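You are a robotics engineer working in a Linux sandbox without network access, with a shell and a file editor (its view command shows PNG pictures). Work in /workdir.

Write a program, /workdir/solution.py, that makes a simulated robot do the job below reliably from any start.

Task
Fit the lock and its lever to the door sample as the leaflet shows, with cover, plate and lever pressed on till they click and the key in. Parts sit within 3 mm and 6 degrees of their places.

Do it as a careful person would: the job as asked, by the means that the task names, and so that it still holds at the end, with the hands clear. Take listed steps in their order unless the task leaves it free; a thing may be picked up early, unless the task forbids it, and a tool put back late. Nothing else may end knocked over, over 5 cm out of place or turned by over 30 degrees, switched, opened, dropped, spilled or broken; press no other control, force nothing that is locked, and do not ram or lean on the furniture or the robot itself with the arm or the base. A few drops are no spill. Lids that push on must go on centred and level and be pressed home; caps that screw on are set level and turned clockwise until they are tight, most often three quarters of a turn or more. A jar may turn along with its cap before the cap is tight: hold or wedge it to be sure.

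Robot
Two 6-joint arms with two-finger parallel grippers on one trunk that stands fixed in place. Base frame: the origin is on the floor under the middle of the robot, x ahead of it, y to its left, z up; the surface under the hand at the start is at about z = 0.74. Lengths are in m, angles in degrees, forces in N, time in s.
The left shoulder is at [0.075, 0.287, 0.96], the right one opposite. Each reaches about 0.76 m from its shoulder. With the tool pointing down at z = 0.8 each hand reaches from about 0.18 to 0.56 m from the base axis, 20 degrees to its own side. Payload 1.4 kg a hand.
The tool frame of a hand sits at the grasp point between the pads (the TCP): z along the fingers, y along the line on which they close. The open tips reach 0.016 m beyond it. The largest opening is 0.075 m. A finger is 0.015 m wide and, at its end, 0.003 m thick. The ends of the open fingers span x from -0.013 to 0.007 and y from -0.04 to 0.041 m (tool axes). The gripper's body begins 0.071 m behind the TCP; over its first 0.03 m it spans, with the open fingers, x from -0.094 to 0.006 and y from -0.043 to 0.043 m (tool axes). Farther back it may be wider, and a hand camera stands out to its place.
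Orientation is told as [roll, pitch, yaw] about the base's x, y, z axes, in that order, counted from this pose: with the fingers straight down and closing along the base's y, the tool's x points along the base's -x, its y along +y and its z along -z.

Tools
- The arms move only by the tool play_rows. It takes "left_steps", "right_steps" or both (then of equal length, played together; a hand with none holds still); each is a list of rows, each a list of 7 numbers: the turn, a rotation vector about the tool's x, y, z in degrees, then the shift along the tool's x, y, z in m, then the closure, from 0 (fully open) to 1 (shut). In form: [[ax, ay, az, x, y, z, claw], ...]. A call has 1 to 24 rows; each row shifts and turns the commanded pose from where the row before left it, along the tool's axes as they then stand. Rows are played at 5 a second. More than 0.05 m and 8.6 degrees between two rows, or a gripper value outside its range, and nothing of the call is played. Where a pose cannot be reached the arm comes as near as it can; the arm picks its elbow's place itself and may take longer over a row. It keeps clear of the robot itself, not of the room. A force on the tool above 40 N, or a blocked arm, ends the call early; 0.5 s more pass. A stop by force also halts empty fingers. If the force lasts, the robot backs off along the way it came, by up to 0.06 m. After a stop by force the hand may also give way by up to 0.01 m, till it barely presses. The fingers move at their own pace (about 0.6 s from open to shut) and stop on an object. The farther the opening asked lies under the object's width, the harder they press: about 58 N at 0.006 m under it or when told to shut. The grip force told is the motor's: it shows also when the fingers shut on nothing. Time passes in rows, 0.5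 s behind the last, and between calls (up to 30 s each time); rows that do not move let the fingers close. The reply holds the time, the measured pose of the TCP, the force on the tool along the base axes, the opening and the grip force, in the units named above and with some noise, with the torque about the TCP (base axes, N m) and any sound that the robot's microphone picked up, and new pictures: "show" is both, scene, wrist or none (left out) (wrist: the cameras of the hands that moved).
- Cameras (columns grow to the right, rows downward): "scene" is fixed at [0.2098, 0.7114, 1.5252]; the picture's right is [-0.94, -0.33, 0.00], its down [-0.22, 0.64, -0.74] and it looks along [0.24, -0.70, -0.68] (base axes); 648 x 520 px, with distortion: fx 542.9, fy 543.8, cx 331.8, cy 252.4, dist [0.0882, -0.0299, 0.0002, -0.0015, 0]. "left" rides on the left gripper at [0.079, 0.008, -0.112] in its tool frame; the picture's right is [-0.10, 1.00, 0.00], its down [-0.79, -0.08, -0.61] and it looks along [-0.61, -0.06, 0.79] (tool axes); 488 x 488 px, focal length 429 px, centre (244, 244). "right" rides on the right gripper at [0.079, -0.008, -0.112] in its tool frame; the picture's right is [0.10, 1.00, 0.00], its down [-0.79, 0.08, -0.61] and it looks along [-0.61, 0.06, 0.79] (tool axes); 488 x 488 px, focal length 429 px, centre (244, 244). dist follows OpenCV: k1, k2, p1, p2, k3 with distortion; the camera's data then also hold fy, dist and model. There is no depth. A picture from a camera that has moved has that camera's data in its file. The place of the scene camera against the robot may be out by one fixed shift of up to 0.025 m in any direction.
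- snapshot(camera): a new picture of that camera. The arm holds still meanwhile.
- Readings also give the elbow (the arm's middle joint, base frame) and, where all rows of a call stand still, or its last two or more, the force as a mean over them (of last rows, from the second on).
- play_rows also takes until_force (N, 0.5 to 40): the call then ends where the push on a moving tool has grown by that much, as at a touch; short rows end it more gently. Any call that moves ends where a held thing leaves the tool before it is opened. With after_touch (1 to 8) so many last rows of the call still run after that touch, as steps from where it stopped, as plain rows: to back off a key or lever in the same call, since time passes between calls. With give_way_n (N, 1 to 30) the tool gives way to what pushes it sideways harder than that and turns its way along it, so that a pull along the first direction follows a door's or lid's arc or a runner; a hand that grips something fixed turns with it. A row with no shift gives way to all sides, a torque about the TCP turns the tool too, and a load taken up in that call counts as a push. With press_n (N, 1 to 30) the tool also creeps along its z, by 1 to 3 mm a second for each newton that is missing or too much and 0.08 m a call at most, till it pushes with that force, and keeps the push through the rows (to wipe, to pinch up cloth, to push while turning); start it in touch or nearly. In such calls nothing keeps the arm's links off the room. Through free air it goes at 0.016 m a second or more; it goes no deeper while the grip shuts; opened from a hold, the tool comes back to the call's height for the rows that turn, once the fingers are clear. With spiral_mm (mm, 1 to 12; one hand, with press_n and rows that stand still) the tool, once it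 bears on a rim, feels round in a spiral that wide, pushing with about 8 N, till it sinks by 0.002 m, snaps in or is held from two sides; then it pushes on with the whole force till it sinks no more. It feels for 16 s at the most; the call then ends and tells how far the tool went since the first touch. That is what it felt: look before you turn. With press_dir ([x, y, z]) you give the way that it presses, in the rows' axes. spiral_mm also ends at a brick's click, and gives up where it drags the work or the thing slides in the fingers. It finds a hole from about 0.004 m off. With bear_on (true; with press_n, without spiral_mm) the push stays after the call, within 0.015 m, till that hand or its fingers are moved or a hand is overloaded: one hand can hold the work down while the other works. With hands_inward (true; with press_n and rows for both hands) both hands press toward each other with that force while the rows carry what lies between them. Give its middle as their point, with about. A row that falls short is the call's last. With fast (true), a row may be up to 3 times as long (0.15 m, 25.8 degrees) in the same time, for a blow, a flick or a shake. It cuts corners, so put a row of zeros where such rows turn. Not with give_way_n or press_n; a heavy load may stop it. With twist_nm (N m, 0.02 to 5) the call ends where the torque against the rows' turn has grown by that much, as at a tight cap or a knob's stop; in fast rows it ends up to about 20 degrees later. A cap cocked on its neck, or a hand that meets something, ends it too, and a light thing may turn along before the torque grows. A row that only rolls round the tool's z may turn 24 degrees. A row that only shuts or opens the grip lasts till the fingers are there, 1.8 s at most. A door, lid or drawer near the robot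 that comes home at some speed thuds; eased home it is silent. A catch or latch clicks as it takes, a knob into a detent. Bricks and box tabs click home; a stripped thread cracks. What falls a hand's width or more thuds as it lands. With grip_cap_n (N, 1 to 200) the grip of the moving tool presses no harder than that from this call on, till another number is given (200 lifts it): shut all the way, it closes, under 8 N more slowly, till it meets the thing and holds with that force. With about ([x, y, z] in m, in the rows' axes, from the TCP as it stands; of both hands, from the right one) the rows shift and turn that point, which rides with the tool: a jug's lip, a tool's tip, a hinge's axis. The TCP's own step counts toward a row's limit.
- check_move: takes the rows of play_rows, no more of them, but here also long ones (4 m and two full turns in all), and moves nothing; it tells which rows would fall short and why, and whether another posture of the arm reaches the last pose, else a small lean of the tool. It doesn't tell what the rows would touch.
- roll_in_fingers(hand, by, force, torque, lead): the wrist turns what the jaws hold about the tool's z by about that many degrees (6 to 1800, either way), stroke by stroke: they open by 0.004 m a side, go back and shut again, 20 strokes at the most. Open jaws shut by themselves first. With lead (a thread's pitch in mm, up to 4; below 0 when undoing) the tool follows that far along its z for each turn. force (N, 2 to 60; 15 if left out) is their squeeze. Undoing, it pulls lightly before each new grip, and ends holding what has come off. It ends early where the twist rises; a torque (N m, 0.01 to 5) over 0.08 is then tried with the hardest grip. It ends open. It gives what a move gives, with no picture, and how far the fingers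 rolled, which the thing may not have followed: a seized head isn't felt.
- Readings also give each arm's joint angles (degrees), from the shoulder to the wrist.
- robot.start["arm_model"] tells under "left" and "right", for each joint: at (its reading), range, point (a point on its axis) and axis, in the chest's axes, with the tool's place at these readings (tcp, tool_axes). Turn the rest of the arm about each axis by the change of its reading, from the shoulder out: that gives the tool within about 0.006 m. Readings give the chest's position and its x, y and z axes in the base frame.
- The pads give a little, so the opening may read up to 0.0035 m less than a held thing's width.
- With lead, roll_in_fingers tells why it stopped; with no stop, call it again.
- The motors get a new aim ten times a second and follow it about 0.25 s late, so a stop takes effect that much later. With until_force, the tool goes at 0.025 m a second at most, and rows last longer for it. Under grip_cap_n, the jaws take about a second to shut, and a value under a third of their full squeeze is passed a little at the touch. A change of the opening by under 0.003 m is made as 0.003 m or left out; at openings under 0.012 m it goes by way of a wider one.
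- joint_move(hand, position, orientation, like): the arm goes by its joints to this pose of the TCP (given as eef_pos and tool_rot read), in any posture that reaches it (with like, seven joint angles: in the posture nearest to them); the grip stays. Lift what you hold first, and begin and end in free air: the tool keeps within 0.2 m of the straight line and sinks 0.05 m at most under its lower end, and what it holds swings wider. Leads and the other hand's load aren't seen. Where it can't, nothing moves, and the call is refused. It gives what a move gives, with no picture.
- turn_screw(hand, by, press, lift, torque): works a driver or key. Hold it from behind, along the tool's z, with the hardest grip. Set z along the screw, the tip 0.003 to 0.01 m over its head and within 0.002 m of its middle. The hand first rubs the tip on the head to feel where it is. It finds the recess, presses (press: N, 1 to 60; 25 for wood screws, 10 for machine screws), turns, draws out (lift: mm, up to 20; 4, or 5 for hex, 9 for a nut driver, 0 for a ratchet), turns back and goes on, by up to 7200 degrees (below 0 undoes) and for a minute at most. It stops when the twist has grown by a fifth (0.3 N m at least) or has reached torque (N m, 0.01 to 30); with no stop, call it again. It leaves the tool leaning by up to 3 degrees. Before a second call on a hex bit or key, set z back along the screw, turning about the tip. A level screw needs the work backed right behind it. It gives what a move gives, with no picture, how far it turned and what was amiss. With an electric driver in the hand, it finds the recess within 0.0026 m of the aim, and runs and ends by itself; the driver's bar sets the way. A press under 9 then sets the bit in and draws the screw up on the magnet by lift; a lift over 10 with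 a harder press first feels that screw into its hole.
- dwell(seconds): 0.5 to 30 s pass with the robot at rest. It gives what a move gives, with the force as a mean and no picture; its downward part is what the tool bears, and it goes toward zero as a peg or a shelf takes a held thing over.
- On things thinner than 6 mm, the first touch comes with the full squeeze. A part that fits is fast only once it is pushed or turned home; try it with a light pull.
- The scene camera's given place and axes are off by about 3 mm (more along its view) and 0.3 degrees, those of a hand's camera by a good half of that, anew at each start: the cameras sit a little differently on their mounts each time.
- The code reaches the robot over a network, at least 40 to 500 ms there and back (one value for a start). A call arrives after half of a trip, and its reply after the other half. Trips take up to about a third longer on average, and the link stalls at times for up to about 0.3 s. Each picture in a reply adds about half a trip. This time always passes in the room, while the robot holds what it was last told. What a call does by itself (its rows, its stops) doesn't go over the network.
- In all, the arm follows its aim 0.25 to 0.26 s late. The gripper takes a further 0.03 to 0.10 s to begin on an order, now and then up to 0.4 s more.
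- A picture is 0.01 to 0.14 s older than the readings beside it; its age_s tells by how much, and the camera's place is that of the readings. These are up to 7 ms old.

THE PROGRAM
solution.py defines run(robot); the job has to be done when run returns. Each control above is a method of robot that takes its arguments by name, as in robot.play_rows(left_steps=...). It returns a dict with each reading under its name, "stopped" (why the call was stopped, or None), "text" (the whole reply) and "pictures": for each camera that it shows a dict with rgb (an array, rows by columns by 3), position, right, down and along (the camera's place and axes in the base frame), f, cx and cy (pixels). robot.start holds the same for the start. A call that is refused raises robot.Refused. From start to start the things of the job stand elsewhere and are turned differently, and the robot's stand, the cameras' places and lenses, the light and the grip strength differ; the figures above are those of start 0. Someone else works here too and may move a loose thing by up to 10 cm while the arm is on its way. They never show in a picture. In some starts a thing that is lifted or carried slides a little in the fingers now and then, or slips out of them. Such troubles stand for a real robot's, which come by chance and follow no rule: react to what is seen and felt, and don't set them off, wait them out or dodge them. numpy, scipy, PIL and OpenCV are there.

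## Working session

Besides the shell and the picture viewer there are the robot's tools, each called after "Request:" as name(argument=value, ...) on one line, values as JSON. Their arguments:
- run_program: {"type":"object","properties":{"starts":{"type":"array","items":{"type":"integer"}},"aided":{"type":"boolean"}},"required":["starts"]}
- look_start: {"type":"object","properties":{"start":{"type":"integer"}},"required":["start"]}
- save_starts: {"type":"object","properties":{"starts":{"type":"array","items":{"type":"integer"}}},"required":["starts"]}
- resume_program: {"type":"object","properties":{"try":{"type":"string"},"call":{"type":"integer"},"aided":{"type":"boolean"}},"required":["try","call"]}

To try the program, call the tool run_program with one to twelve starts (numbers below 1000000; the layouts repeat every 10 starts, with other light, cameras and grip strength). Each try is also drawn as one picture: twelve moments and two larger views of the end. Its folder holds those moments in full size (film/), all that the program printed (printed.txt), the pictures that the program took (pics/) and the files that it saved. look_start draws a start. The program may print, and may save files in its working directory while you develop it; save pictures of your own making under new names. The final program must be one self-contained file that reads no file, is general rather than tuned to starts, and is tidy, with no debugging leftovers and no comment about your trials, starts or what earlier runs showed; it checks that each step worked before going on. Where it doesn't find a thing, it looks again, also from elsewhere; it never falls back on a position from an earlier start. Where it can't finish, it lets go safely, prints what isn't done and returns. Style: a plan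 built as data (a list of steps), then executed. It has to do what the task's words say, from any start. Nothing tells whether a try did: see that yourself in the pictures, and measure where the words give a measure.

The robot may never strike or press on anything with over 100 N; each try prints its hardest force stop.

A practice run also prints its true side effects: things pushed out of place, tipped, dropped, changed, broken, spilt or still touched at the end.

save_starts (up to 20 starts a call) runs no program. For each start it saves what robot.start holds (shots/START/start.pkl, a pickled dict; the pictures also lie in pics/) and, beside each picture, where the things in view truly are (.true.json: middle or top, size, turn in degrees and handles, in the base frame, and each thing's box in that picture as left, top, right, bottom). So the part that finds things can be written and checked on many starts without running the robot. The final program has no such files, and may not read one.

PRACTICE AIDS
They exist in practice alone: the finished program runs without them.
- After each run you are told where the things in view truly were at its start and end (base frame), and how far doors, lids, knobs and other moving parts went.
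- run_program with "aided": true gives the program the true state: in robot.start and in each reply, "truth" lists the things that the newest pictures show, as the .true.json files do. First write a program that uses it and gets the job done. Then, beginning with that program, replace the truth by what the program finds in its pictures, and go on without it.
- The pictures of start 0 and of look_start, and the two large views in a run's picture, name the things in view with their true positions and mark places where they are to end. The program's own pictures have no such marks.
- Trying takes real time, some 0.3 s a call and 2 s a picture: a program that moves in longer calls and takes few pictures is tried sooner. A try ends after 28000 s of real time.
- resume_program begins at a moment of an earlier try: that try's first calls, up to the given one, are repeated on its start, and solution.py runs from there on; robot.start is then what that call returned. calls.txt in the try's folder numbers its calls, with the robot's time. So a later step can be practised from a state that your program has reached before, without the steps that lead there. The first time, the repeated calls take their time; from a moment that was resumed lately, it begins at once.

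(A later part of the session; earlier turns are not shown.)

```bash
cd /workdir; cat src/j_plan.py
```

```text
# ---------------------------------------------------------------- choosing hands and grips

class Choice:
    """A hand, a grip and the pose that the part is to be brought to."""

    def __init__(self, cost, hand, grip, goal=None):
        self.cost, self.hand, self.grip, self.goal = cost, hand, grip, goal


def cheapest_first(choices):
    return sorted((choice for choice in choices if choice.cost < np.inf), key=lambda choice: choice.cost)


class Planner:
    SPOTS = list(product(np.arange(0.28, 0.47, 0.045), np.arange(-0.3, 0.31, 0.06)))
    MEETINGS = np.array(list(product((0.35, 0.42), (-0.07, 0, 0.07), (TABLE + 0.13, TABLE + 0.2))))

    def __init__(self, arms):
        self.arms, self.eyes, self.belief = arms, arms.eyes, arms.belief
        self.strays, self.random = strays(), np.random.default_rng(0)

    def placed(self, names):
        return [(self.eyes.shapes[name], self.belief.place(name)) for name in names]

    def loose(self):
        """The small parts that stand on the table."""
        return [name for name in ("cylinder", "plate", "cover")
                if name in self.eyes.shapes and self.belief.parent[name] == "table"]

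    def fitted(self):
        return ["door"] + [name for name in ("cylinder", "rose", "cover", "plate") if self.belief.parent[name] == "door"]

    def beneath(self, part, place):
        """The stands, and the things that a part at this place rests on or against."""
        shape = self.eyes.shapes[part.name]
        return [name for name, other in self.eyes.shapes.items() if name != part.name
                and (name in ("holder", "rest") or gap(shape, place, other, self.belief.place(name), 0.003) < 0.003)]

    def pick_poses(self, hand, part, grip, place):
        """The tool's poses for taking a part that stands at a place: coming near, holding, lifted."""
        tool = place @ grip.tool
        near = self.arms.within_reach(hand, shifted(tool, -0.032 * place[:3, :3] @ grip.way))
        return [near, tool, shifted(tool, (part.lift + 0.008) * Z)]

    def seat_poses(self, part, grip, seat):
        """The tool's poses for fitting a part: before its seat and in it."""
        door = self.belief.place("door")
        return [door @ shifted(seat, -part.standoff * part.way) @ part.entry @ grip.shut,
                door @ shifted(seat, -0.03 * part.way[0] * part.way) @ grip.shut]

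    def strain(self, hand, poses):
        """A cost for nearing the joints' limits, without bound beyond them."""
        margin = self.arms.margin(hand, np.array(poses)).min(0)
        return np.where(margin < 3, np.inf, 30 / np.maximum(margin, 3))

    def bodies(self, hand, part, grip, tool):
        """The hand, the forearm, the wrist and the part at a pose of the tool."""
        load = self.eyes.shapes[part.name], inv(grip.tool)
        return self.arms.bodies(hand, self.arms.chains[hand].joints(tool), grip.opening, load)

    def crowding(self, hand, part, grip, poses, support, without=()):
        """A cost for coming near other things, without bound at a touch. The fingertips may near the support."""
        arms, others = self.arms, (part.name, *support, *without)
        obstacles, supports = arms.obstacles(hand, others), self.placed(support)
        loose = self.placed(name for name in self.loose() if name not in others)
        least, tips = 0.015, 0.0005
        for tool in poses:
            gripper, *arm, load = self.bodies(hand, part, grip, tool)
            least = arms.room([(hand_shape(grip.opening, False), tool), *arm], supports, limit=least - 0.002) + 0.002
            least = arms.room([gripper, *arm], obstacles, False, least)
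            least = arms.room([load], loose, False, least)
            tips = arms.room([gripper], supports, limit=0.0005) if tips > 0 else tips
            if least < 0.004 or tips < -0.0025:
                return np.inf
        return 0.05 / least + 2000 * (0.0005 - tips)

    def seatings(self, hand, part, grips):
        """For each of these grips, the choices of a seat that the hand reaches."""
        seats = [part.seat @ flat(0, 0, 0, spin) for spin in part.turns]
        for grip in grips:
            poses = np.array([self.seat_poses(part, grip, seat) for seat in seats]).transpose(1, 0, 2, 3)
            yield from cheapest_first(Choice(grip.cost + cost, hand, grip, seat)
                                      for cost, seat in zip(self.strain(hand, poses), seats))[:3]

    def clear_at_seat(self, part, choice, without=()):
        poses = self.seat_poses(part, choice.grip, choice.goal)
        return self.crowding(choice.hand, part, choice.grip, poses, self.fitted(), without)

    def choose(self, part, place, without=()):
        """The best way to bring a part from a place straight to its seat, or None."""
        options, support = [], self.beneath(part, place)
        for hand, grip in product(HANDS, part.grips if tilt_of(place) < 30 else ()):
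            if self.strain(hand, [place @ grip.tool]) < np.inf:
                cost = self.strain(hand, self.pick_poses(hand, part, grip, place))
                options += [Choice(option.cost + cost, hand, grip, option.goal) for option in self.seatings(hand, part, [grip])]
        best = Choice(np.inf, None, None)
        for option in cheapest_first(options):
            if option.cost + 6.5 >= best.cost:
                break
            hand, grip = option.hand, option.grip
            option.cost += self.crowding(hand, part, grip, self.pick_poses(hand, part, grip, place), support, without)
            if option.cost < best.cost:
                option.cost += self.clear_at_seat(part, option, without)
            best = min(best, option, key=lambda choice: choice.cost)
        return best if best.hand else None

    def swept(self, part, choice):
        """The shapes of arm and part at the poses that a choice leads through."""
        hand, grip = choice.hand, choice.grip
        poses = self.pick_poses(hand, part, grip, self.belief.place(part.name)) + self.seat_poses(part, grip, choice.goal)
        return [body for tool in poses for body in self.bodies(hand, part, grip, tool)]

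    def pickings(self, hand, part, grips, most):
        """The cheapest of these grips with which a hand can take the part where it is."""
        place, found = self.belief.place(part.name), []
        support = self.beneath(part, place)
        for choice in cheapest_first(Choice(grip.cost + self.strain(hand, self.pick_poses(hand, part, grip, place)), hand, grip)
                                     for grip in grips if self.strain(hand, [place @ grip.tool]) < np.inf):
            choice.cost += self.crowding(hand, part, choice.grip, self.pick_poses(hand, part, choice.grip, place), support)
            found = cheapest_first(found + [choice])
            if len(found) == most:
                break
        return found

    def fittings(self, hand, part, most):
        """The cheapest grips with which a hand can fit the part, each with its seat."""
        found = []
        for choice in cheapest_first(self.seatings(hand, part, part.grips)):
            if len(found) < most and all(choice.grip is not other.grip for other in found):
                choice.cost += self.clear_at_seat(part, choice)
                found = cheapest_first(found + [choice])
        return found

    def detour(self, part, avoid=()):
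        """The best way to stand a part on a free spot of the table from which it can be fitted, or None."""
        place, table = self.belief.place(part.name), self.belief.place("table")
        firsts = [choice for hand in HANDS if tilt_of(place) < 30 for choice in self.pickings(hand, part, part.grips, 16)]
        seconds = [choice for hand in HANDS for choice in self.fittings(hand, part, 4)]
        shape, resting = self.eyes.shapes[part.name], self.eyes.kinds[part.name].resting
        obstacles = self.arms.obstacles(None, [part.name]) + list(avoid)
        options = []
        for x, y in self.SPOTS if firsts and seconds else ():
            room = self.arms.room([(shape, table @ flat(x, y, 0, 0) @ resting)], obstacles, False, 0.07)
            goals = np.array([flat(x, y, 0, yaw) @ resting for yaw in range(0, 360, 20)])
            there, onward = (np.array([choice.cost + self.strain(choice.hand, [table @ goals @ choice.grip.tool])
                                       for choice in group]) for group in (firsts, seconds))
            for goal, first, cost in zip(goals, there.argmin(0), there.min(0) + onward.min(0)) if room > 0.035 else ():
                cost += 0.2 / room + 5 * apart(table @ goal, place)[0]
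                options.append(Choice(cost, firsts[first].hand, firsts[first].grip, goal))
        found = []
        for option in cheapest_first(options)[:60]:
            if len(found) < 5 and all(apart(option.goal, other.goal)[0] > 0.01 for other in found):
                poses = self.pick_poses(option.hand, part, option.grip, table @ option.goal)
                option.cost += self.strain(option.hand, poses) + self.crowding(option.hand, part, option.grip, poses, ())
                onward = option.cost < np.inf and self.choose(part, table @ option.goal)
                if onward:
                    option.cost += onward.cost
                    found.append(option)
        return min(found, key=lambda option: option.cost, default=None)

    # -- passing a part from hand to hand

    def hindrance(self, part, first, second, taker):
        """A cost for how a hand with the first grip is in the way of one that takes the second, and in its sight."""
        least = 0.015
        for back, other_back, opening in ((0, 0, first.opening), (0, 0.015, first.width), (0, 0.03, first.width),
                                          (0.015, 0, first.opening), (0.03, 0, first.opening)):
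            least = gap(hand_shape(opening), shifted(first.tool, -back * first.way),
                        hand_shape(second.opening), shifted(second.tool, -other_back * second.way), least)
            if least < 0.005:
                return np.inf
        giver, eye = inv(first.tool), (second.tool @ self.belief.local[taker + " camera"])[:3, 3]
        points = self.eyes.shapes[part.name].seen_from(eye)[:, :3]
        return 0.06 / least + 20 * hand_shape(first.width).hides(carry(giver, points), carry(giver, eye)).mean()

    def meeting(self, part, first, second):
        """The cost and the pose of the part at which the hands of two choices best meet."""
        arms, shape = self.arms, self.eyes.shapes[part.name]
        places = np.tile(np.eye(4), (15000, 1, 1))
        places[:, :3, :3] = Rotation.from_quat(self.random.normal(size=(len(places), 4))).as_matrix()
        places[:, :3, 3] = self.random.choice(self.MEETINGS, len(places)) - places[:, :3, :3] @ shape.middle
        tools = {choice: [choice.grip.tool, shifted(choice.grip.tool, -0.035 * choice.grip.way) @ pose(-0.06 * Z)]
                 for choice in (first, second)}
        costs = sum(2 * self.strain(choice.hand, [places @ tool for tool in tools[choice]]) for choice in tools)
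        costs += 20 * ((places @ np.r_[shape.middle, 1])[:, 2] - TABLE) + 0.7 * part.weight * (1 - places[:, 2, 2] ** 2)
        obstacles = arms.obstacles(None, [part.name])
        for k in [k for k in np.argsort(costs)[:40] if costs[k] < np.inf]:
            giver, leaving, taker, coming = [self.bodies(choice.hand, part, choice.grip, places[k] @ tool)
                                             for choice in tools for tool in tools[choice]]
            room = min(arms.room(giver + leaving[:-1] + taker[:-1] + coming[:-1], obstacles),
                       arms.room(giver[1:-1], taker, False), arms.room(taker[1:-1], giver, False))
            if room > 0.025:
                return costs[k], places[k]
        return np.inf, None

    def go_betweens(self, hand, part):
        """The cheapest grips with which a hand can hold a part so that the other one can take it and fit it."""
        stray, lasts = self.strays[part.name], self.fittings(partner(hand), part, 6)
        grips = [grip for pinch in stray.pinches for grip in pinch.free_grips()
                 if lasts and gap(hand_shape(grip.opening), grip.tool, stray.shape, np.eye(4)) > 0.001]
        costs = [min(last.cost + self.hindrance(part, grip, last.grip, last.hand) for last in lasts) for grip in grips]
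        return cheapest_first(Choice(grip.cost + cost + 10, hand, grip) for grip, cost in zip(grips, costs))[:40]

    def relay(self, part, firsts, may_return=True):
        """The best of some ways to hold a part for the other hand, with that hand's way to take it; or None.

        That hand takes the part so as to fit it, or else, with no goal, so as to pass it back.
        """
        seconds = {hand: self.fittings(hand, part, 45) + (self.go_betweens(hand, part) if may_return else [])
                   for hand in {partner(first.hand) for first in firsts}}
        pairs = sorted(((first.cost + second.cost, first, second) for first in firsts for second in seconds[partner(first.hand)]),
                       key=lambda pair: pair[0])
        best, tries = (np.inf, None), 0
        for cost, first, second in pairs:
            if cost + 10 > best[0] or tries > 60:
                break
            cost += self.hindrance(part, first.grip, second.grip, second.hand)
            if cost + 6 < best[0]:
                tries += 1
                more, place = self.meeting(part, first, second)
                if cost + more < best[0] and (second.goal is not None or self.relay(part, [second], False)):
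                    best = cost + more, (Choice(cost + more, first.hand, first.grip, place), second)
        return best[1]

    def spare_pickings(self, part):
        """The ways to pick up a part that lies anyhow."""
        stray = self.strays[part.name]
        place, relief = self.belief.between("table", part.name)[0], Relief(self.eyes, [part.name])
        grips = [grip for pinch in stray.pinches for grip in pinch.grips(place, relief)
                 if gap(hand_shape(grip.opening, False), grip.tool, stray.shape, np.eye(4)) > 0.001]
        if part.name == "lock" and tilt_of(place) > 150:
            grips += [grip.moved(about((0, -17, 0), turn(X, 180))) for grip in part.grips]
        return [choice for hand in HANDS for choice in self.pickings(hand, part, grips, 40)]

    def remoteness(self, point):
        """How far a point lies outside the region that the hands reach well."""
        reach = min(np.linalg.norm((point - chain.base)[:2]) for chain in self.arms.chains.values())
        return max(reach - 0.4, 0) + max(0.3 - point[0], 0) + 0.3 * abs(point[1])

    def shifts(self, shape, place, below):
        """Yields costs and shifts that slide a thing over what lies below it, toward the robot and into free room."""
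        table, middle = self.belief.place("table"), carry(place, shape.middle)
        obstacles = [(other, there) for other, there in self.arms.obstacles(None) if other is not shape]
        for angle, length in product(range(0, 360, 20), (0.04, 0.07, 0.1, 0.14)):
            shift = turn(Z, angle) @ X * length
            drops = below.drop(carry(place, shape.cloud) + np.linspace(0, 1, 10)[:, None, None] * shift)
            before, after = self.remoteness(middle), self.remoteness(middle + shift)
            if drops.min() > min(drops[0], 0) - 0.002 and after < max(before, 0.2):
                room = self.arms.room([(shape, table @ shifted(place, shift))], obstacles, False, 0.06)
                yield 150 * (after - before) + 40 * length - 300 * room + 300 * abs(drops[-1]), shift

    def rake(self, part):
        """The best way to set the shut fingers beside a part or into its hole and move it, or None. Its goal is the shift."""
        shape, table = self.eyes.shapes[part.name], self.belief.place("table")
        place, below = self.belief.between("table", part.name)[0], Relief(self.eyes, [part.name])
        grips, options = grips_from_above(2 * Z, 0, range(0, 360, 30), slack=0), []
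        tools, costs = np.array([grip.tool for grip in grips]), np.array([grip.cost for grip in grips])
        for cost, shift in self.shifts(shape, place, below):
            line = carry(place, shape.middle) - unit(shift) * np.arange(0.2, 0, -0.002)[:, None]
            spot = line[np.argmax(shape.distances(carry(inv(place), line)) < 0.012)] * (1, 1, 0)
            spot -= below.drop(spot + np.linspace(0, 1, 20)[:, None] * shift) * Z
            holes = [(carry(place, hole) + 0.001 * Z, True) for hole in self.strays[part.name].holes]
            for hand, (start, hooked) in product(HANDS, [(spot, False), *holes]):
                strains = self.strain(hand, [table @ pose(start + step) @ tools for step in (0.03 * Z, 0 * Z, shift)])
                options += [Choice(cost + more, hand, grip, (start, shift, hooked)) for more, grip in zip(costs + strains, grips)]
        support = self.beneath(part, table @ place)
        for option in cheapest_first(options)[:3000]:
            grip = copy(option.grip)
            spot, shift, grip.touch = option.goal
            grip.tool = inv(place) @ pose(spot) @ grip.tool
            poses = [shifted(table @ place @ grip.tool, step) for step in (0.03 * Z, 0 * Z, 0.5 * shift, shift)]
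            if (gap(hand_shape(0, not grip.touch), grip.tool, shape, np.eye(4)) > 0.003
                    and self.crowding(option.hand, part, grip, poses, support) < np.inf):
                return Choice(option.cost, option.hand, grip, shift)
        return None

    def resting_place(self, part, hand, grip):
        """Where a hand can best lay down what it holds, or None. The lock goes on the door, its front over the edge."""
        stray, table, options, found = self.strays[part.name], self.belief.place("table"), [], []
        for y, pitch in product((0, -40, 40), range(0, 17, 4)) if part.name == "lock" else ():
            place = pose(np.array([-22, y, 7]) * MM) @ about(LEADING_CORNER - 7 * Z, turn(Y, pitch))
            options.append(Choice(pitch - 40, hand, grip, self.belief.local["door"] @ place))
        for down in [-Z, *stray.downs]:
            lying = pose(axes=lying_on(down).as_matrix()) @ pose(-stray.shape.middle)
            low = carry(lying, stray.shape.cloud)[:, 2].min()
            fall = max(low + 0.003 - carry(lying @ grip.tool, hand_shape(grip.opening).cloud)[:, 2].min(), 0)
            options += [Choice(400 * fall + 10 * abs(y), hand, grip, flat(x, y, fall - low, yaw) @ lying)
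                        for (x, y), yaw in product(self.SPOTS, range(0, 360, 30))]
        for option in options:
            option.cost += self.strain(hand, [table @ shifted(option.goal, height * Z) @ grip.tool for height in (0, 0.04)])
        for option in cheapest_first(options):
            hovering = stray.shape, table @ shifted(option.goal, 0.015 * Z)
            if len(found) < 12 and self.arms.room([hovering], self.arms.obstacles(hand), False) > 0.012:
                option.cost += self.crowding(hand, part, grip, [table @ option.goal @ grip.tool], ["door"])
                found = cheapest_first(found + [option])
        return found[0] if found else None
```

```bash
cd /workdir; cat src/k_job.py
```

```text
# ---------------------------------------------------------------- the job

class Fitter:
    ATTEMPTS = 7

    def __init__(self, robot):
        self.eyes = Eyes(robot.start)
        self.arms = Arms(robot, self.eyes)
        self.lookout = Lookout(self.arms)
        self.planner = Planner(self.arms)
        self.belief = self.eyes.belief
        self.parts, self.strays = parts(), self.planner.strays
        self.grips, self.busy, self.missed = {}, None, set()

    def survey(self, *names):
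        self.withdraw()
        self.lookout.survey(names)

    def withdraw(self):
        for hand in HANDS:
            self.arms.park(hand)

    def give_up(self):
        """Lays down what is held and draws the hands back, as far as that can be done."""
        for step in (self.free_hands, self.withdraw):
            try:
                step()
            except Exception as trouble:
                print("Also: %s." % trouble)

    def fit(self, name):
        """Fetches a part and fits it. After a setback the part is searched for, and the step is begun again."""
        part, trouble = self.parts[name], None
        for _ in range(self.ATTEMPTS):
            try:
                if trouble:
                    self.recover(trouble)
                if self.belief.parent[name] != "door":
                    choice = self.fetch(part)
                    mark("held " + name, choice)
                    self.put_in(part, choice)
                return
            except Hopeless:
                raise
            except Setback as setback:
                note("TROUBLE", setback)
                trouble = setback
        raise trouble

    def fetch(self, part):
        """Gets a part into a hand that can fit it. If need be, it or things in its way are stood elsewhere first."""
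        planner, self.busy = self.planner, part.name
        for _ in range(4):
            place = self.belief.place(part.name)
            others = [name for name in planner.loose() if name != part.name]
            choice, unhindered = planner.choose(part, place), planner.choose(part, place, others)
            if choice and choice.cost < unhindered.cost + 12:
                break
            avoid = planner.swept(part, unhindered) if unhindered else []
            name = min(others, key=lambda key: self.arms.room(avoid, planner.placed([key]), False)) if avoid else part.name
            detour = name in planner.loose() and planner.detour(self.parts[name], avoid)
            if not detour:
                break
            self.stand_elsewhere(self.parts[name], detour)
            choice = None
        if choice:
            self.take(part, choice)
            return choice
        spares = planner.spare_pickings(part)
        relay = planner.relay(part, spares)
        if not relay:
            self.bring_nearer(part, spares)
            raise Setback("the %s could not be fitted from where it lay" % part.name)
        self.take(part, relay[0])
        choice = self.hand_over(part, relay[0].hand, True)
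        return self.hand_over(part, choice.hand, False) if choice.goal is None else choice

    def put_in(self, part, choice):
        if part.name == "lock":
            self.slide_lock_in(choice.hand)
            self.let_go(choice.hand, "door")
            self.push_lock_home(choice.hand, choice.grip)
            return
        clicks = self.arms.clicks
        self.fit_from_above(part, choice.hand, choice.goal)
        self.let_go(choice.hand, "door")
        if part.name in ("cover", "plate") and self.arms.clicks <= clicks:
            self.press_with_fingertips(part, choice)
        self.check_seat(part, choice)
        if part.snap and self.arms.clicks <= clicks:
            if part.name == "plate" and part.name in self.lookout.strayed:
                upturned = self.belief.between("table", part.name)[0] @ self.strays[part.name].reversal
                self.belief.put(part.name, "table", upturned, spread(0.5, 1))
                raise Moved("the plate does not click and seems to have fallen upside down")
            raise Setback("the %s does not click" % part.name)

    # -- after a setback

    def free_hands(self):
        """Draws empty hands back from their work, and lays down what a hand holds."""
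        arms = self.arms
        for hand in HANDS:
            if not arms.held[hand] and not arms.parked(hand):
                with suppress(Setback):
                    arms.draw_back(hand, 0.03)
                    arms.rise(hand, 0.02)
        for hand, name in list(arms.held.items()):
            if name:
                self.draw_out(self.parts[name], hand)
                arms.park(partner(hand))
                choice = self.planner.resting_place(self.parts[name], hand, self.actual_grip(hand))
                if not choice:
                    raise Hopeless("there is no room to lay down the " + name)
                self.set_down(self.parts[name], choice)

    def draw_out(self, part, hand):
        """Eases the arm and draws a held part straight back, if it is on the way into its seat."""
        arms, belief = self.arms, self.belief
        off = (belief.between("door", part.name)[0] - part.seat)[:3, 3]
        back = part.standoff + 0.008 + off @ part.way
        if back > 0.004 and np.linalg.norm(np.cross(off, part.way)) < 0.02:
            arms.glide(hand, belief.place(hand), rows=4, free=False)
            arms.glide(hand, shifted(belief.place(hand), -back * belief.place("door")[:3, :3] @ part.way), 0.004, free=False)

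    def homes(self, part):
        """The poses in the holes of other things into which a part may have fallen back."""
        found = [("door", part.seat @ flat(0, 0, 0, spin)) for spin in part.turns[:1] if not part.snap and part.name != "lock"]
        if part.name in ON_HOLDER:
            found.append(("holder", pose(np.array(ON_HOLDER[part.name][1]) * MM, turn(Y, ON_HOLDER[part.name][2]))))
        return found

    def recover(self, trouble):
        """Frees the hands and finds the part that they were busy with, which may have been set elsewhere or fallen."""
        name, lookout = self.busy, self.lookout
        self.free_hands()
        if isinstance(trouble, Moved):
            return
        if isinstance(trouble, Missing) and name not in self.missed | lookout.strayed:
            self.missed.add(name)
            if self.belief.parent[name] == "holder":
                return lookout.find_again("holder") or lookout.survey(["holder"])
            if lookout.find_again(name):
                return
        lookout.hunt(name, self.strays[name], self.homes(self.parts[name]))
        mark("found " + name)

    # -- taking and letting go

    def settle(self, hand, aim, tolerance, point=0 * Z, tries=8):
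        """Corrects the tool's pose till one of its points is within a tolerance along each of its axes."""
        for _ in range(tries):
            off = inv(aim) @ self.belief.place(hand)
            note("  settle", (carry(off, point) - point) / MM, np.degrees(rotvec(off)))
            if (np.abs(carry(off, point) - point) < tolerance).all() and np.abs(rotvec(off)).max() < np.radians(1.2):
                return True
            self.arms.glide(hand, aim, 0.006)
        return False

    def in_fingers(self, hand, shift_mm, turn_degrees):
        """The doubt about a held thing's pose after it may have slid between the pads."""
        slopes = adjoint(inv(self.belief.local[self.arms.held[hand]]) @ pose(0.008 * Z))
        return slopes @ spread(np.array([1, 0.2, 1]) * shift_mm, np.array([0.3, 1, 0.3]) * turn_degrees) @ slopes.T

    def look_at_load(self, hand):
        """Looks how a thing sits in the fingers."""
        name, picture = self.arms.held[hand], self.lookout.picture(hand)
        self.eyes.see(picture, name, (spread(0.5, 0.3), self.in_fingers(hand, 2.5, 3), self.in_fingers(hand, 6, 10)))
        if name == "spindle" or name == "rose" and name in self.lookout.strayed:
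            self.eyes.see_lookalikes(picture, name)

    def actual_grip(self, hand):
        """The hand's grip as the part now sits in it."""
        grip = copy(self.grips[hand])
        grip.tool = grip.shut = inv(self.belief.local[self.arms.held[hand]])
        return grip

    def grasp(self, part, choice):
        """Brings the fingers round a part by sight and shuts them."""
        arms, belief, name, hand, grip = self.arms, self.belief, part.name, choice.hand, choice.grip
        note("TAKE", name, hand, choice.cost, grip.tool[:3, 2] * 10, grip.width)

        def aim(back=0.0, far=0.0):
            tool = belief.place(name) @ shifted(grip.tool, -back * grip.way) @ pose(-far * Z)
            return arms.within_reach(hand, tool, 10 if back else 0)

        def watch():
            self.lookout.confirm(hand, name)
            distance, angle = apart(planned, belief.place(name))
            if distance > 0.02 or angle > 12:
                raise Moved("the %s has moved" % name)
        self.busy, planned = name, belief.place(name)
        far = [view for view in ((0.04, 0.06), (0.05, 0.035), (0.065, 0))
               if arms.admits(hand, aim(*view), also=arms.other_arm(hand))]
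        if not far:
            arms.fingers(hand, grip.opening)
        for view in far[:1] + [(0.028, 0)]:
            arms.claw[hand] = 0.0 if view in far else max(0, 1 - grip.opening / arms.OPEN)
            arms.travel(hand, aim(*view))
            watch()
        arms.glide(hand, aim(0.016), 0.006)
        if grip.opening - grip.width < 0.01:
            self.settle(hand, aim(0.016), grip.tolerance)
            watch()
        arms.glide(hand, aim(0.005), 0.006)
        self.settle(hand, aim(), 1.5 * grip.tolerance)
        watch()
        self.settle(hand, aim(), grip.tolerance)
        arms.idle_bias[hand] = arms.bias[hand]
        if grip.touch:
            arms.glide(hand, aim(-0.001), rows=4, force=-1.5 * arms.up(), point=0.015 * Z)
        off = six_of(inv(grip.tool) @ belief.between(name, hand)[0]) * (1, 0, 1, 1, 1, 1)
        width = arms.fingers(hand, 0)
        note("closed", width / MM, grip.width / MM, off)
        if not max(grip.width - 0.006, 0.4 * grip.width) < width < grip.width + 0.004:
            arms.fingers(hand, grip.opening)
            raise Missing("the fingers did not close on the %s" % name)
        belief.put(name, hand, inv(grip.shut @ nudge(off)), spread(0.5, 0.8))
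        self.eyes.shapes[name], self.grips[hand] = self.strays[name].shape, grip
        arms.held[hand], arms.width[hand] = name, width
        arms.weight[hand] = part.weight, carry(belief.local[name], part.middle)

    def take(self, part, choice):
        arms, belief, hand = self.arms, self.belief, choice.hand
        stands_in_holder = belief.parent[part.name] == "holder"
        on_seat = np.linalg.norm((belief.between("door", part.name)[0] - part.seat)[:2, 3]) < 0.008
        arms.park(partner(hand))
        self.grasp(part, choice)
        if stands_in_holder:
            self.pull_out(part, hand)
        else:
            lift = part.standoff if on_seat else part.lift
            arms.glide(hand, shifted(belief.place(hand), (lift + 0.008) * arms.up()), 0.006)
        self.check_hold(part, hand)

    def check_hold(self, part, hand):
        """Feels and looks how a part sits in the fingers that now bear it alone."""
        self.arms.weigh(hand, self.arms.weight[hand][1])
        self.belief.loosen(part.name, self.in_fingers(hand, 1.8, 2.5))
        self.look_at_load(hand)
        note("in hand", six_of(inv(self.grips[hand].tool) @ self.belief.between(part.name, hand)[0]), self.arms.weight[hand][0])

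    def hand_over(self, part, giver, may_return):
        """Passes a part to the other hand and gives that hand's choice."""
        arms, taker = self.arms, partner(giver)
        for _ in range(3):
            relay = self.planner.relay(part, [Choice(0, giver, self.actual_grip(giver))], may_return)
            if not relay:
                break
            arms.travel(giver, relay[0].goal @ relay[0].grip.tool)
            self.look_at_load(giver)
            if apart(relay[0].grip.tool, self.actual_grip(giver).tool)[1] < 4:
                self.grasp(part, relay[1])
                arms.glide(taker, self.belief.place(taker), rows=3, free=False)
                self.let_go(giver, taker)
                arms.draw_back(giver, 0.06)
                arms.park(giver)
                self.check_hold(part, taker)
                return relay[1]
        raise Setback("the %s cannot be passed to the other hand" % part.name)

    def pull_out(self, part, hand):
        """Draws a part upright out of the holder, rocking it a little. If the holder comes along, it goes back."""
        arms, belief = self.arms, self.belief
        held, weight = belief.local[part.name], arms.weight[hand]
        place = belief.between("holder", part.name)[0]
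        upright = belief.place("holder") @ flat(*place[:3, 3], yaw_of(place))
        for tilt in (0 * Z, -Y, Y, X, -X):
            heights = np.r_[0, 0, np.linspace(0, part.lift + 0.008, 12), part.lift + 0.008]
            rocking = [0.7 * np.array([np.cos(2 * k), np.sin(2 * k), 0]) * (2 < k < 11) + tilt for k in range(len(heights))]
            arms.trace(hand, [upright @ pose(height * Z) @ about(part.tip / MM, rot(np.radians(lean))) @ inv(held)
                              for height, lean in zip(heights, rocking)])
            excess = arms.weigh(hand, weight[1]) - part.weight
            note("excess", excess)
            if excess < 1 or excess < 2.2 and self.eyes.see(arms.picture(hand), "holder"):
                return
            arms.glide(hand, upright @ inv(held), 0.004, free=False)
            arms.weight[hand] = weight
            arms.glide(hand, upright @ inv(held), rows=4, free=False)
        raise Setback("the %s sticks in the holder" % part.name)

    def let_go(self, hand, parent, wider=0.0):
        """Leaves what a hand holds to a parent: eases the arm, opens the fingers and draws them back."""
        arms, belief, grip = self.arms, self.belief, self.grips[hand]
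        way = belief.place(arms.held[hand])[:3, :3] @ grip.way
        arms.release(hand, parent)
        arms.glide(hand, belief.place(hand), rows=4, free=False)
        arms.fingers(hand, grip.opening + wider)
        arms.reach(hand, arms.within_reach(hand, shifted(belief.place(hand), -0.032 * way)), 0.006)

    def set_down(self, part, choice):
        arms, belief, hand, name = self.arms, self.belief, choice.hand, part.name

        def aim(height):
            return belief.place("table") @ shifted(choice.goal, height * Z) @ inv(belief.local[name])
        arms.travel(hand, aim(0.02))
        self.look_at_load(hand)
        self.settle(hand, aim(0.008), 0.002)
        arms.glide(hand, aim(-0.002), 0.002, force=-(2 + part.weight) * Z, point=carry(belief.local[name], part.middle))
        self.let_go(hand, "table", 0.03 if name == "lock" and self.grips[hand] in part.grips else 0.0)

    def bring_nearer(self, part, spares):
        """Lays a part down in a handier place if it can be picked up at all, and else rakes it."""
        pickings = spares + [choice for hand in HANDS for choice in self.planner.pickings(hand, part, part.grips, 8)]
        for choice in cheapest_first(pickings)[:4]:
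            if self.planner.resting_place(part, choice.hand, choice.grip):
                return self.take(part, choice)
        self.rake(part)

    def rake(self, part):
        """Pushes a part with the shut fingers, or draws it by a hole, to where there is more room."""
        arms, belief, choice = self.arms, self.belief, self.planner.rake(part)
        if not choice:
            raise Hopeless("no hand can bring the %s to its place" % part.name)
        hand, name = choice.hand, part.name
        note("RAKE", name, hand, choice.cost, choice.goal / MM, (belief.place(name) @ choice.grip.tool)[:3, 2] * 10)
        arms.park(partner(hand))
        arms.claw[hand] = 1.0
        for height in (0.04, 0.02):
            arms.travel(hand, shifted(belief.place(name) @ choice.grip.tool, height * Z))
            self.lookout.confirm(hand, name)
        tool, shift = belief.place(name) @ choice.grip.tool, belief.place("table")[:3, :3] @ choice.goal
        self.settle(hand, tool, 0.0015, tries=4)
        force = 0.4 * part.weight * unit(shift) - 2 * choice.grip.touch * arms.up()
        arms.glide(hand, tool, rows=3, force=force * Z, point=0.015 * Z)
        arms.glide(hand, shifted(tool, shift + 0.006 * unit(shift)), 0.004, force=force, point=0.015 * Z)
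        note("  raked", (belief.place(hand) - tool)[:3, 3] / MM)
        belief.local[name] = shifted(belief.local[name], choice.goal)
        arms.glide(hand, shifted(belief.place(hand), -0.006 * unit(shift)), rows=4, free=False)
        arms.rise(hand, 0.04)

    def stand_elsewhere(self, part, choice):
        self.take(part, choice)
        self.set_down(part, choice)
        place = self.belief.local[part.name]
        resting = flat(*place[:2, 3], 0, yaw_of(place)) @ self.eyes.kinds[part.name].resting
        self.belief.put(part.name, "table", resting, spread((3, 3, 0.4), (0.1, 0.1, 3)))
        self.lookout.confirm(choice.hand, part.name)

    # -- the lock

    def lock_tool(self, hand, depth, inset=0.0, rise=0.0, yaw=0.0, pitch=0.0):
        """The tool's pose that puts the lock's leading corner so many millimetres into the mortise."""
        place = shifted(self.parts["lock"].seat, np.array([depth - LOCK_DEPTH, inset, rise]) * MM)
        askew = about(LEADING_CORNER, turn(Z, yaw) @ turn(Y, pitch))
        return self.belief.place("door") @ place @ askew @ inv(self.belief.local["lock"])

    def lock_corner(self):
        """Depth, inset and rise of the lock's leading corner in millimetres."""
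        off = inv(self.parts["lock"].seat) @ self.belief.between("door", "lock")[0]
        corner = carry(off, LEADING_CORNER * MM) / MM - LEADING_CORNER + LOCK_DEPTH * X
        note("  corner", corner, np.degrees(rotvec(off)))
        return corner

    def catch_mortise(self, hand, offset):
        """Sets the lock's leading corner on the door's edge and slides it up or down till it drops in."""
        arms = self.arms
        corner = carry(self.belief.local["lock"], LEADING_CORNER * MM)
        arms.glide(hand, self.lock_tool(hand, 1.5, 5, offset, 3, 3), 0.003, free=False)
        depth, _, rise = self.lock_corner()
        way, strength = -np.sign(rise - offset), 0.0
        for _ in range(12):
            force = np.array([2, 0, way * strength])
            arms.glide(hand, self.lock_tool(hand, depth + 1, 5, offset, 3, 3), force=force, point=corner)
            depth, _, rise = self.lock_corner()
            if depth > 3.5:
                return True
            way, strength = (-way, 0.3) if way * (rise - offset) > 1.5 else (way, strength + 0.4)
        return False

    def slide_lock_in(self, hand):
        """Leads the lock into the mortise, corner first, as far as the fingers can follow."""
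        arms = self.arms
        corner, rear = carry(self.belief.local["lock"], np.array([LEADING_CORNER, (24.7, -30, 0)]) * MM)
        arms.travel(hand, self.lock_tool(hand, -12, 5, 25, 3, 3))
        for offset in (0, 0, -1.5, 1.5, 0, -3, 3):
            for back in (-12, -8):
                self.belief.loosen("lock", spread(0.3, 0.5))
                self.look_at_load(hand)
                arms.glide(hand, self.lock_tool(hand, back, 5, offset, 3, 3), 0.006)
            if not self.catch_mortise(hand, offset):
                continue
            depth = min(self.lock_corner()[0], 6)
            arms.glide(hand, self.lock_tool(hand, depth, -1, 0, 3, 1), rows=4, force=np.array([1.5, -1.5, 0]), point=corner)
            arms.glide(hand, self.lock_tool(hand, 14, -1, 0, 1.5), 0.002, force=np.array([2, -1, 0]), point=corner)
            for push in np.arange(2, 7, 0.5):
                depth = self.lock_corner()[0]
                if depth > 48:
                    return
                arms.glide(hand, self.lock_tool(hand, min(depth + 15, 50)), 0.003, force=push * X, point=rear)
            arms.glide(hand, self.lock_tool(hand, -8), 0.004, force=-X, point=rear)
        raise Setback("the lock does not go into the mortise")

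    def push_lock_home(self, hand, grip):
        """Pushes the forend into its recess with the shut fingers."""
        arms, belief, seat = self.arms, self.belief, self.parts["lock"].seat
        tip = max(hand_shape(0.002).cloud, key=lambda corner: grip.tool[0, :3] @ corner)

        def aim(out, y):
            place = carry(seat, np.array([-55 - out, y, 0]) * MM) - grip.tool[:3, :3] @ tip
            return belief.place("door") @ pose(place, grip.tool[:3, :3])
        arms.fingers(hand, 0.002)
        for y, allowed in ((-30, 1.2), (-45, 1.8), (-12, 2.4), (-30, 3)):
            belief.loosen("lock", spread((2, 0.5, 0.5), 0.3))
            self.lookout.look(hand, "lock")
            out = LOCK_DEPTH - self.lock_corner()[0]
            self.settle(hand, aim(out + 6, y), 0.002)
            arms.glide(hand, aim(out - 2, y), 0.004, free=False)
            arms.glide(hand, aim(0, y), 0.003, force=2.5 * X, point=tip)
            note("  tip", (inv(aim(0, y)) @ belief.place(hand))[:3, 3] / MM)
            arms.glide(hand, aim(0, y), rows=5, force=9 * X, point=tip)
            arms.glide(hand, belief.place(hand), rows=4, force=X, point=tip)
            short = (aim(0, y) - belief.place(hand))[0, 3] / MM
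            note("  short", short)
            arms.glide(hand, aim(30, y), 0.006)
            belief.put("lock", "door", shifted(seat, -max(short, 0) * MM * X), spread((2, 0.5, 0.4), 0.2))
            self.lookout.look(hand, "lock")
            if short < allowed and self.lock_corner()[0] > LOCK_DEPTH - 3 - allowed:
                belief.put("lock", "door", seat, spread(0.3, 0.1))
                return
        raise Hopeless("the lock does not go home")

    # -- the parts that go in from above

    def over_seat(self, part, seat, height, twist=0.0):
        """The tool's pose that holds a part at a height over its seat."""
        place = shifted(seat, height * Z) @ about(part.tip / MM, turn(Z, twist))
        return self.belief.place("door") @ place @ inv(self.belief.local[part.name])

    def off_seat(self, part, seat):
        """How far the part's tip is from its place, along the door's axes."""
        place = self.belief.between("door", part.name)[0]
        off = carry(place, part.tip) - carry(seat, part.tip)
        note("  off", off / MM, np.degrees(rotvec(place @ inv(seat))))
        return off

    def hover(self, part, hand, seat):
        """Brings a part just over where it goes in, by sight."""
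        for height in (part.standoff + 0.004, part.standoff, part.catches[0] + 0.004):
            self.look_at_load(hand)
            aim = self.over_seat(part, seat @ part.entry, height)
            self.settle(hand, aim, 0.0015, carry(self.belief.local[part.name], part.tip), 3)

    def hook_on(self, part, hand, seat):
        """Sets a tilted part on, draws its low end against what it goes over, and levels it."""
        tip, height = carry(self.belief.local[part.name], part.tip), part.catches[0] - 0.0015
        for entry, force in ((part.entry, (0, 0, -1.2)), (part.entry, (0, -2.9, -1.5)), (np.eye(4), (0, -2, -2))):
            self.arms.glide(hand, self.over_seat(part, seat @ entry, height - 0.001), 0.003, 4, force=np.array(force), point=tip)
            height = self.off_seat(part, seat)[2]
        return height < part.catches[0] - 0.0025

    def feel_in(self, part, hand, seat, play):
        """Lowers a part with a light push. Where it catches, it is nudged and twisted about till it sinks."""
        arms = self.arms
        tip = carry(self.belief.local[part.name], part.tip)
        if not part.askew:
            arms.glide(hand, self.over_seat(part, seat, part.catches[0] - 0.0025), 0.002, free=False)
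        elif not self.hook_on(part, hand, seat):
            return False
        lowest, stalls, strength = part.catches[0], 0, 0.0
        while stalls < 14:
            *aside, height = self.off_seat(part, seat)
            if np.hypot(*aside) > 0.007 or height < -0.006:
                return False
            if height < part.snap + 0.0015:
                return True
            if height < lowest - 0.002:
                lowest, stalls, strength = height, 0, 0.0
                goal = max([height - 0.015, -0.002] + [catch - 0.002 for catch in part.catches if catch < height - 0.001])
                arms.glide(hand, self.over_seat(part, seat, goal), 0.003, 3, force=-0.6 * Z, point=tip)
                continue
            stalls += 1
            if stalls == 4:
                self.look_at_load(hand)
            strength = np.clip(strength + (0.35 if np.hypot(*aside) < 0.002 else -0.2), 0, 2.5)
            nudge_way = unit(np.array([np.cos(2.4 * stalls), np.sin(2.4 * stalls)]) - np.divide(aside, 0.0012))
            twist = part.twists * play * min((stalls - 1) / 9, 1) * np.sin(1.9 * stalls)
            force = np.r_[strength * nudge_way, -1.3 - 0.1 * stalls]
            arms.glide(hand, self.over_seat(part, seat, height - 0.001, twist), 0.003, 4, force=force, point=tip)
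        return False

    def bear(self, hand, aim, point, force):
        """Bears down with a point of the tool, at the height at which it is, over where an aim would have it."""
        up = self.arms.up()
        height = (carry(self.belief.place(hand), point) - carry(aim, point)) @ up
        note("  bear", (carry(self.belief.place(hand), point) - carry(aim, point)) / MM)
        self.arms.glide(hand, shifted(aim, (height - 0.001) * up), rows=4, force=-force * up, point=point)

    def press(self, hand, aim, point):
        """Gives ever harder shoves till there is a click."""
        arms, clicks = self.arms, self.arms.clicks
        for force in (12, 16, 20, 24, 28, 32):
            self.bear(hand, aim, point, 8)
            if arms.clicks <= clicks:
                arms.shove(hand, (8 - force) * arms.up())
                note("  shove", force)
            if arms.clicks > clicks:
                return

    def press_with_fingertips(self, part, choice):
        """Presses a flat part that was let go, with a fingertip on either side of its hole."""
        arms, hand, tool = self.arms, choice.hand, shifted(choice.grip.tool, 0.007 * Z)
        tips = inv(tool)[:3, 3]

        def aim(height):
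            return self.belief.place("door") @ shifted(choice.goal, height * Z) @ tool
        arms.fingers(hand, 0.037)
        self.lookout.look(hand, part.name)
        self.settle(hand, aim(0.008), 0.0015)
        arms.glide(hand, aim(0.001), 0.002, force=-3 * arms.up(), point=tips)
        self.press(hand, aim(0), tips)
        arms.glide(hand, self.belief.place(hand), rows=4, free=False)
        arms.rise(hand, 0.025)
        arms.fingers(hand, choice.grip.opening)

    def straighten(self, part, hand, seat):
        """Turns the lever on the spindle till it points the right way, which only the other hand's camera can see."""
        arms, belief, other = self.arms, self.belief, partner(hand)
        views = (view for viewer, view in self.lookout.viewpoints(carry(belief.place(part.name), 0.08 * X + 0.05 * Z), 0.02)
                 if viewer == other and arms.admits(other, view, 0.03, arms.other_arm(other)))
        arms.claw[other] = 0.0
        for view in islice(views, 2):
            arms.travel(other, view)
            for _ in range(4):
                belief.loosen(part.name, spread((2, 1, 2), (0.3, 0.7, 3)))
                seen = self.lookout.look(other, part.name, quality=0.55, count=80)
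                note("  straighten", yaw_of(inv(seat) @ belief.between("door", part.name)[0]))
                if not seen or abs(yaw_of(inv(seat) @ belief.between("door", part.name)[0])) < 1:
                    break
                self.bear(hand, self.over_seat(part, seat, 0), belief.local[part.name][:3, 3], 1.5)
            if seen:
                break
        arms.park(other)

    def fit_from_above(self, part, hand, seat):
        arms = self.arms
        arms.travel(hand, self.over_seat(part, seat @ part.entry, part.standoff + 0.012))
        for *aside, play in ((0, 0, 3.5), (0, 0, 6), (-1.2, 0, 9), (1.2, 0, 9), (0, 1.2, 12), (0, -1.2, 12)):
            clicks, aim = arms.clicks, shifted(seat, np.r_[aside, 0] * MM)
            self.hover(part, hand, aim)
            if self.feel_in(part, hand, aim, play):
                if part.name == "lever" and arms.clicks <= clicks:
                    self.straighten(part, hand, seat)
                home, point = self.over_seat(part, seat, 0), self.belief.local[part.name][:3, 3]
                if not part.snap:
                    self.bear(hand, home, point, 3)
                elif arms.clicks <= clicks:
                    self.press(hand, home, point)
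                return
            note("AGAIN")
            self.draw_out(part, hand)
            arms.glide(hand, self.over_seat(part, seat @ part.entry, part.standoff + 0.008), 0.004)
            self.belief.loosen(part.name, self.in_fingers(hand, 1.5, 2))
        raise Setback("the %s does not go in" % part.name)

    def check_seat(self, part, choice):
        """Looks whether a part that was let go sits in its place."""
        self.belief.put(part.name, "door", choice.goal, spread((0.4, 0.4, 1.5), (0.5, 0.5, 2)))
        seen = self.lookout.look(choice.hand, part.name, doubts=(spread(0.5, 0.3), spread((0.5, 0.5, 5), 1)))
        if not seen or self.off_seat(part, choice.goal)[2] > 0.003:
            raise Setback("the %s does not sit in its place" % part.name)


def mark(*what):
    pass
```

```bash
cd /workdir; cat tmp/mce.py; cat tmp/mc.py; cat src/z_main.py
```

```text
import sys
exec(open('/workdir/tmp/mc.py').read().split("if __name__")[0])
for seed in eval(sys.argv[1]):
    job=restore(cp.deepcopy(S0));P=layout(job,np.random.default_rng(seed));print(seed,{k:np.round(np.array(v)*(1000,1000,1)).astype(int).tolist() for k,v in P.items()})
    PL=job.planner;part=job.parts[sys.argv[2]];B=job.belief;place=B.place(part.name)
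    others=[n for n in PL.loose() if n!=part.name];f=lambda c:c and (c.hand,round(c.cost))
    c,u=PL.choose(part,place),PL.choose(part,place,others);print('choice',f(c),'unhindered',f(u))
    print('pickings',[[f(c) for c in PL.pickings(h,part,part.grips,3)] for h in HANDS],'fittings',[[f(c) for c in PL.fittings(h,part,3)] for h in HANDS])
    if u:
        avoid=PL.swept(part,u);print({k:job.arms.room(avoid,PL.placed([k]),False)/MM for k in others})
        for k in others: print(k,f(PL.detour(job.parts[k],avoid)),[[f(c) for c in PL.pickings(h,job.parts[k],job.parts[k].grips,2)] for h in HANDS])
# Monte-Carlo: random layouts, ideal robot; checks planning, routes and limits
import sys,time,traceback
exec(open('/workdir/tmp/raw.py').read())
S0=pickle.load(open('runs/080_start141/ck_%s.pkl'%[l.split()[2] for l in open('runs/080_start141/log.txt') if 'survey' in l][0],'rb'))
import copy as cp
def mark(*a): pass
EV=[]
def note(*w):
    if w[0] in ('TROUBLE','INSIST','RAKE','AGAIN'): EV.append(' '.join(str(x) for x in w[:3]))
    if w[0]=='TAKE': EV.append('%s:%s%.0f'%(w[1][:3],w[2][0],w[3]))
class M:
    slow=0
    bent=0
_r=Arms.route
def route(A,hand,goal):
    t=time.time()
    try: return _r(A,hand,goal)
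    finally: M.slow=max(M.slow,time.time()-t)
Arms.route=route
class M(M): worst=(1,'');busy='';rows=0
def follow(A,hand,path,force=0*Z,point=0*Z,free=True):
    C=A.chains[hand];B=A.belief
    who=[f.name for f in traceback.extract_stack()[-5:-1]]
    for q in path:
        M.rows+=1
        m=C.margin(np.array(q))
        if m<-1: EV.append('LIMIT %.0f %s'%(m,who[-3:]))
    if 'travel' in who[-1:]:
        obs=A.obstacles(hand)+A.other_arm(hand)
        for q in path[1:-3]:
            r=A.room(A.bodies(hand,q+B.offsets(hand,q),A.span(hand),A.load(hand)),obs,limit=.005)
            if r<M.worst[0]: M.worst=(r,(M.busy,who[-2]))
    A.aim[hand]=B.q[hand]=np.array(path[-1]);B.give[hand]=np.zeros(6);A.eyes.opening[hand]=A.span(hand);return True
Arms.follow=follow
Arms.as_read=lambda A,hand,q:q-A.belief.offsets(hand,q)
def fingers(A,hand,opening):
    A.claw[hand]=float(np.clip(1-opening/A.OPEN,0,1))
    if opening==0: opening=sys._getframe(1).f_locals['grip'].width
    A.eyes.opening[hand]=opening;return opening
Arms.fingers=fingers
def shove(A,hand,force): A.clicks+=1
Arms.shove=shove
Arms.weigh=lambda A,hand,middle:A.weight[hand][0]
Lookout.confirm=lambda *a,**k:None
Lookout.look=lambda *a,**k:True
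Fitter.look_at_load=lambda *a:None
def recover(job,t):
    job.free_hands()
Fitter.recover=recover
def layout(job,rng):
    B,E,A=job.belief,job.eyes,job.arms
    for h in HANDS: B.errors[h][:]=0;B.errors[h][:6]=rng.normal(size=6)*B.LASTING*.7
    B.local['table']=pose(TABLE*Z,turn(Y,rng.uniform(-.3,1.2)))
    u=rng.uniform
    while True:
        P={'door':(u(.52,.585),u(-.08,.03),0),'lock':(u(.44,.66),u(.17,.33),u(-30,30)),'holder':(u(.35,.61),u(-.45,-.28),u(-30,30)),
           'cylinder':(u(.245,.68),u(-.52,.02),u(0,360)),'cover':(u(.29,.58),u(-.1,.45),0),'plate':(u(.28,.5),u(-.12,.3),u(0,360))}
        for k,(x,y,a) in P.items(): B.local[k]=flat(x,y,0,a)@E.kinds[k].resting
        B.local['lock']=B.local['lock']@pose((.0135,.03,0));B.local['rest']=B.local['lock'].copy()
        names=['stand','rest','holder','lever','cylinder','cover','plate','lock']
        if all(gap(E.shapes[a],B.place(a),E.shapes[b],B.place(b))>.024 for a,b in combinations(names,2) if {a,b} not in({'holder','lever'},{'lock','rest'})): return P
if __name__=='__main__':
  for seed in eval(sys.argv[1]):
    job=restore(cp.deepcopy(S0));rng=np.random.default_rng(seed);P=layout(job,rng);EV.clear();M.worst=(1,'');M.slow=0;M.rows=0;t=time.time();res='ok'
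    try:
        for name in job.parts:
            M.busy=name;job.fit(name)
        job.withdraw()
    except Setback as e: res='FAIL %s: %s'%(M.busy,e)
    except Exception as e: res='CRASH '+traceback.format_exc()[-600:]
    print(seed,res,'%.0fs/%.1f'%(time.time()-t,M.slow),'worst %.0f %s'%(M.worst[0]/MM,M.worst[1]) if M.worst[0]<.004 else '',' '.join(EV)[:200],{k:np.round(np.array(v)*(1000,1000,1)).astype(int).tolist() for k,v in P.items()} if res!='ok' else '',flush=True)


# ---------------------------------------------------------------- the plan

PLAN = [
    ("survey", "holder", "lock", "cylinder", "plate", "cover"),
    ("fit", "lock"),
    ("fit", "cylinder"),
    ("fit", "spindle"),
    ("fit", "rose"),
    ("fit", "cover"),
    ("fit", "plate"),
    ("fit", "lever"),
    ("fit", "key"),
    ("withdraw",),
]


def run(robot):
    fitter = Fitter(robot)
    for number, (action, *things) in enumerate(PLAN):
        try:
            getattr(fitter, action)(*things)
        except Exception as trouble:
            print("Stopped: %s." % trouble)
            print("Not done: %s." % "; ".join(" ".join(step) for step in PLAN[number:]))
            fitter.give_up()
            return
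    print("The lock and its lever are fitted and the key is in.")
```

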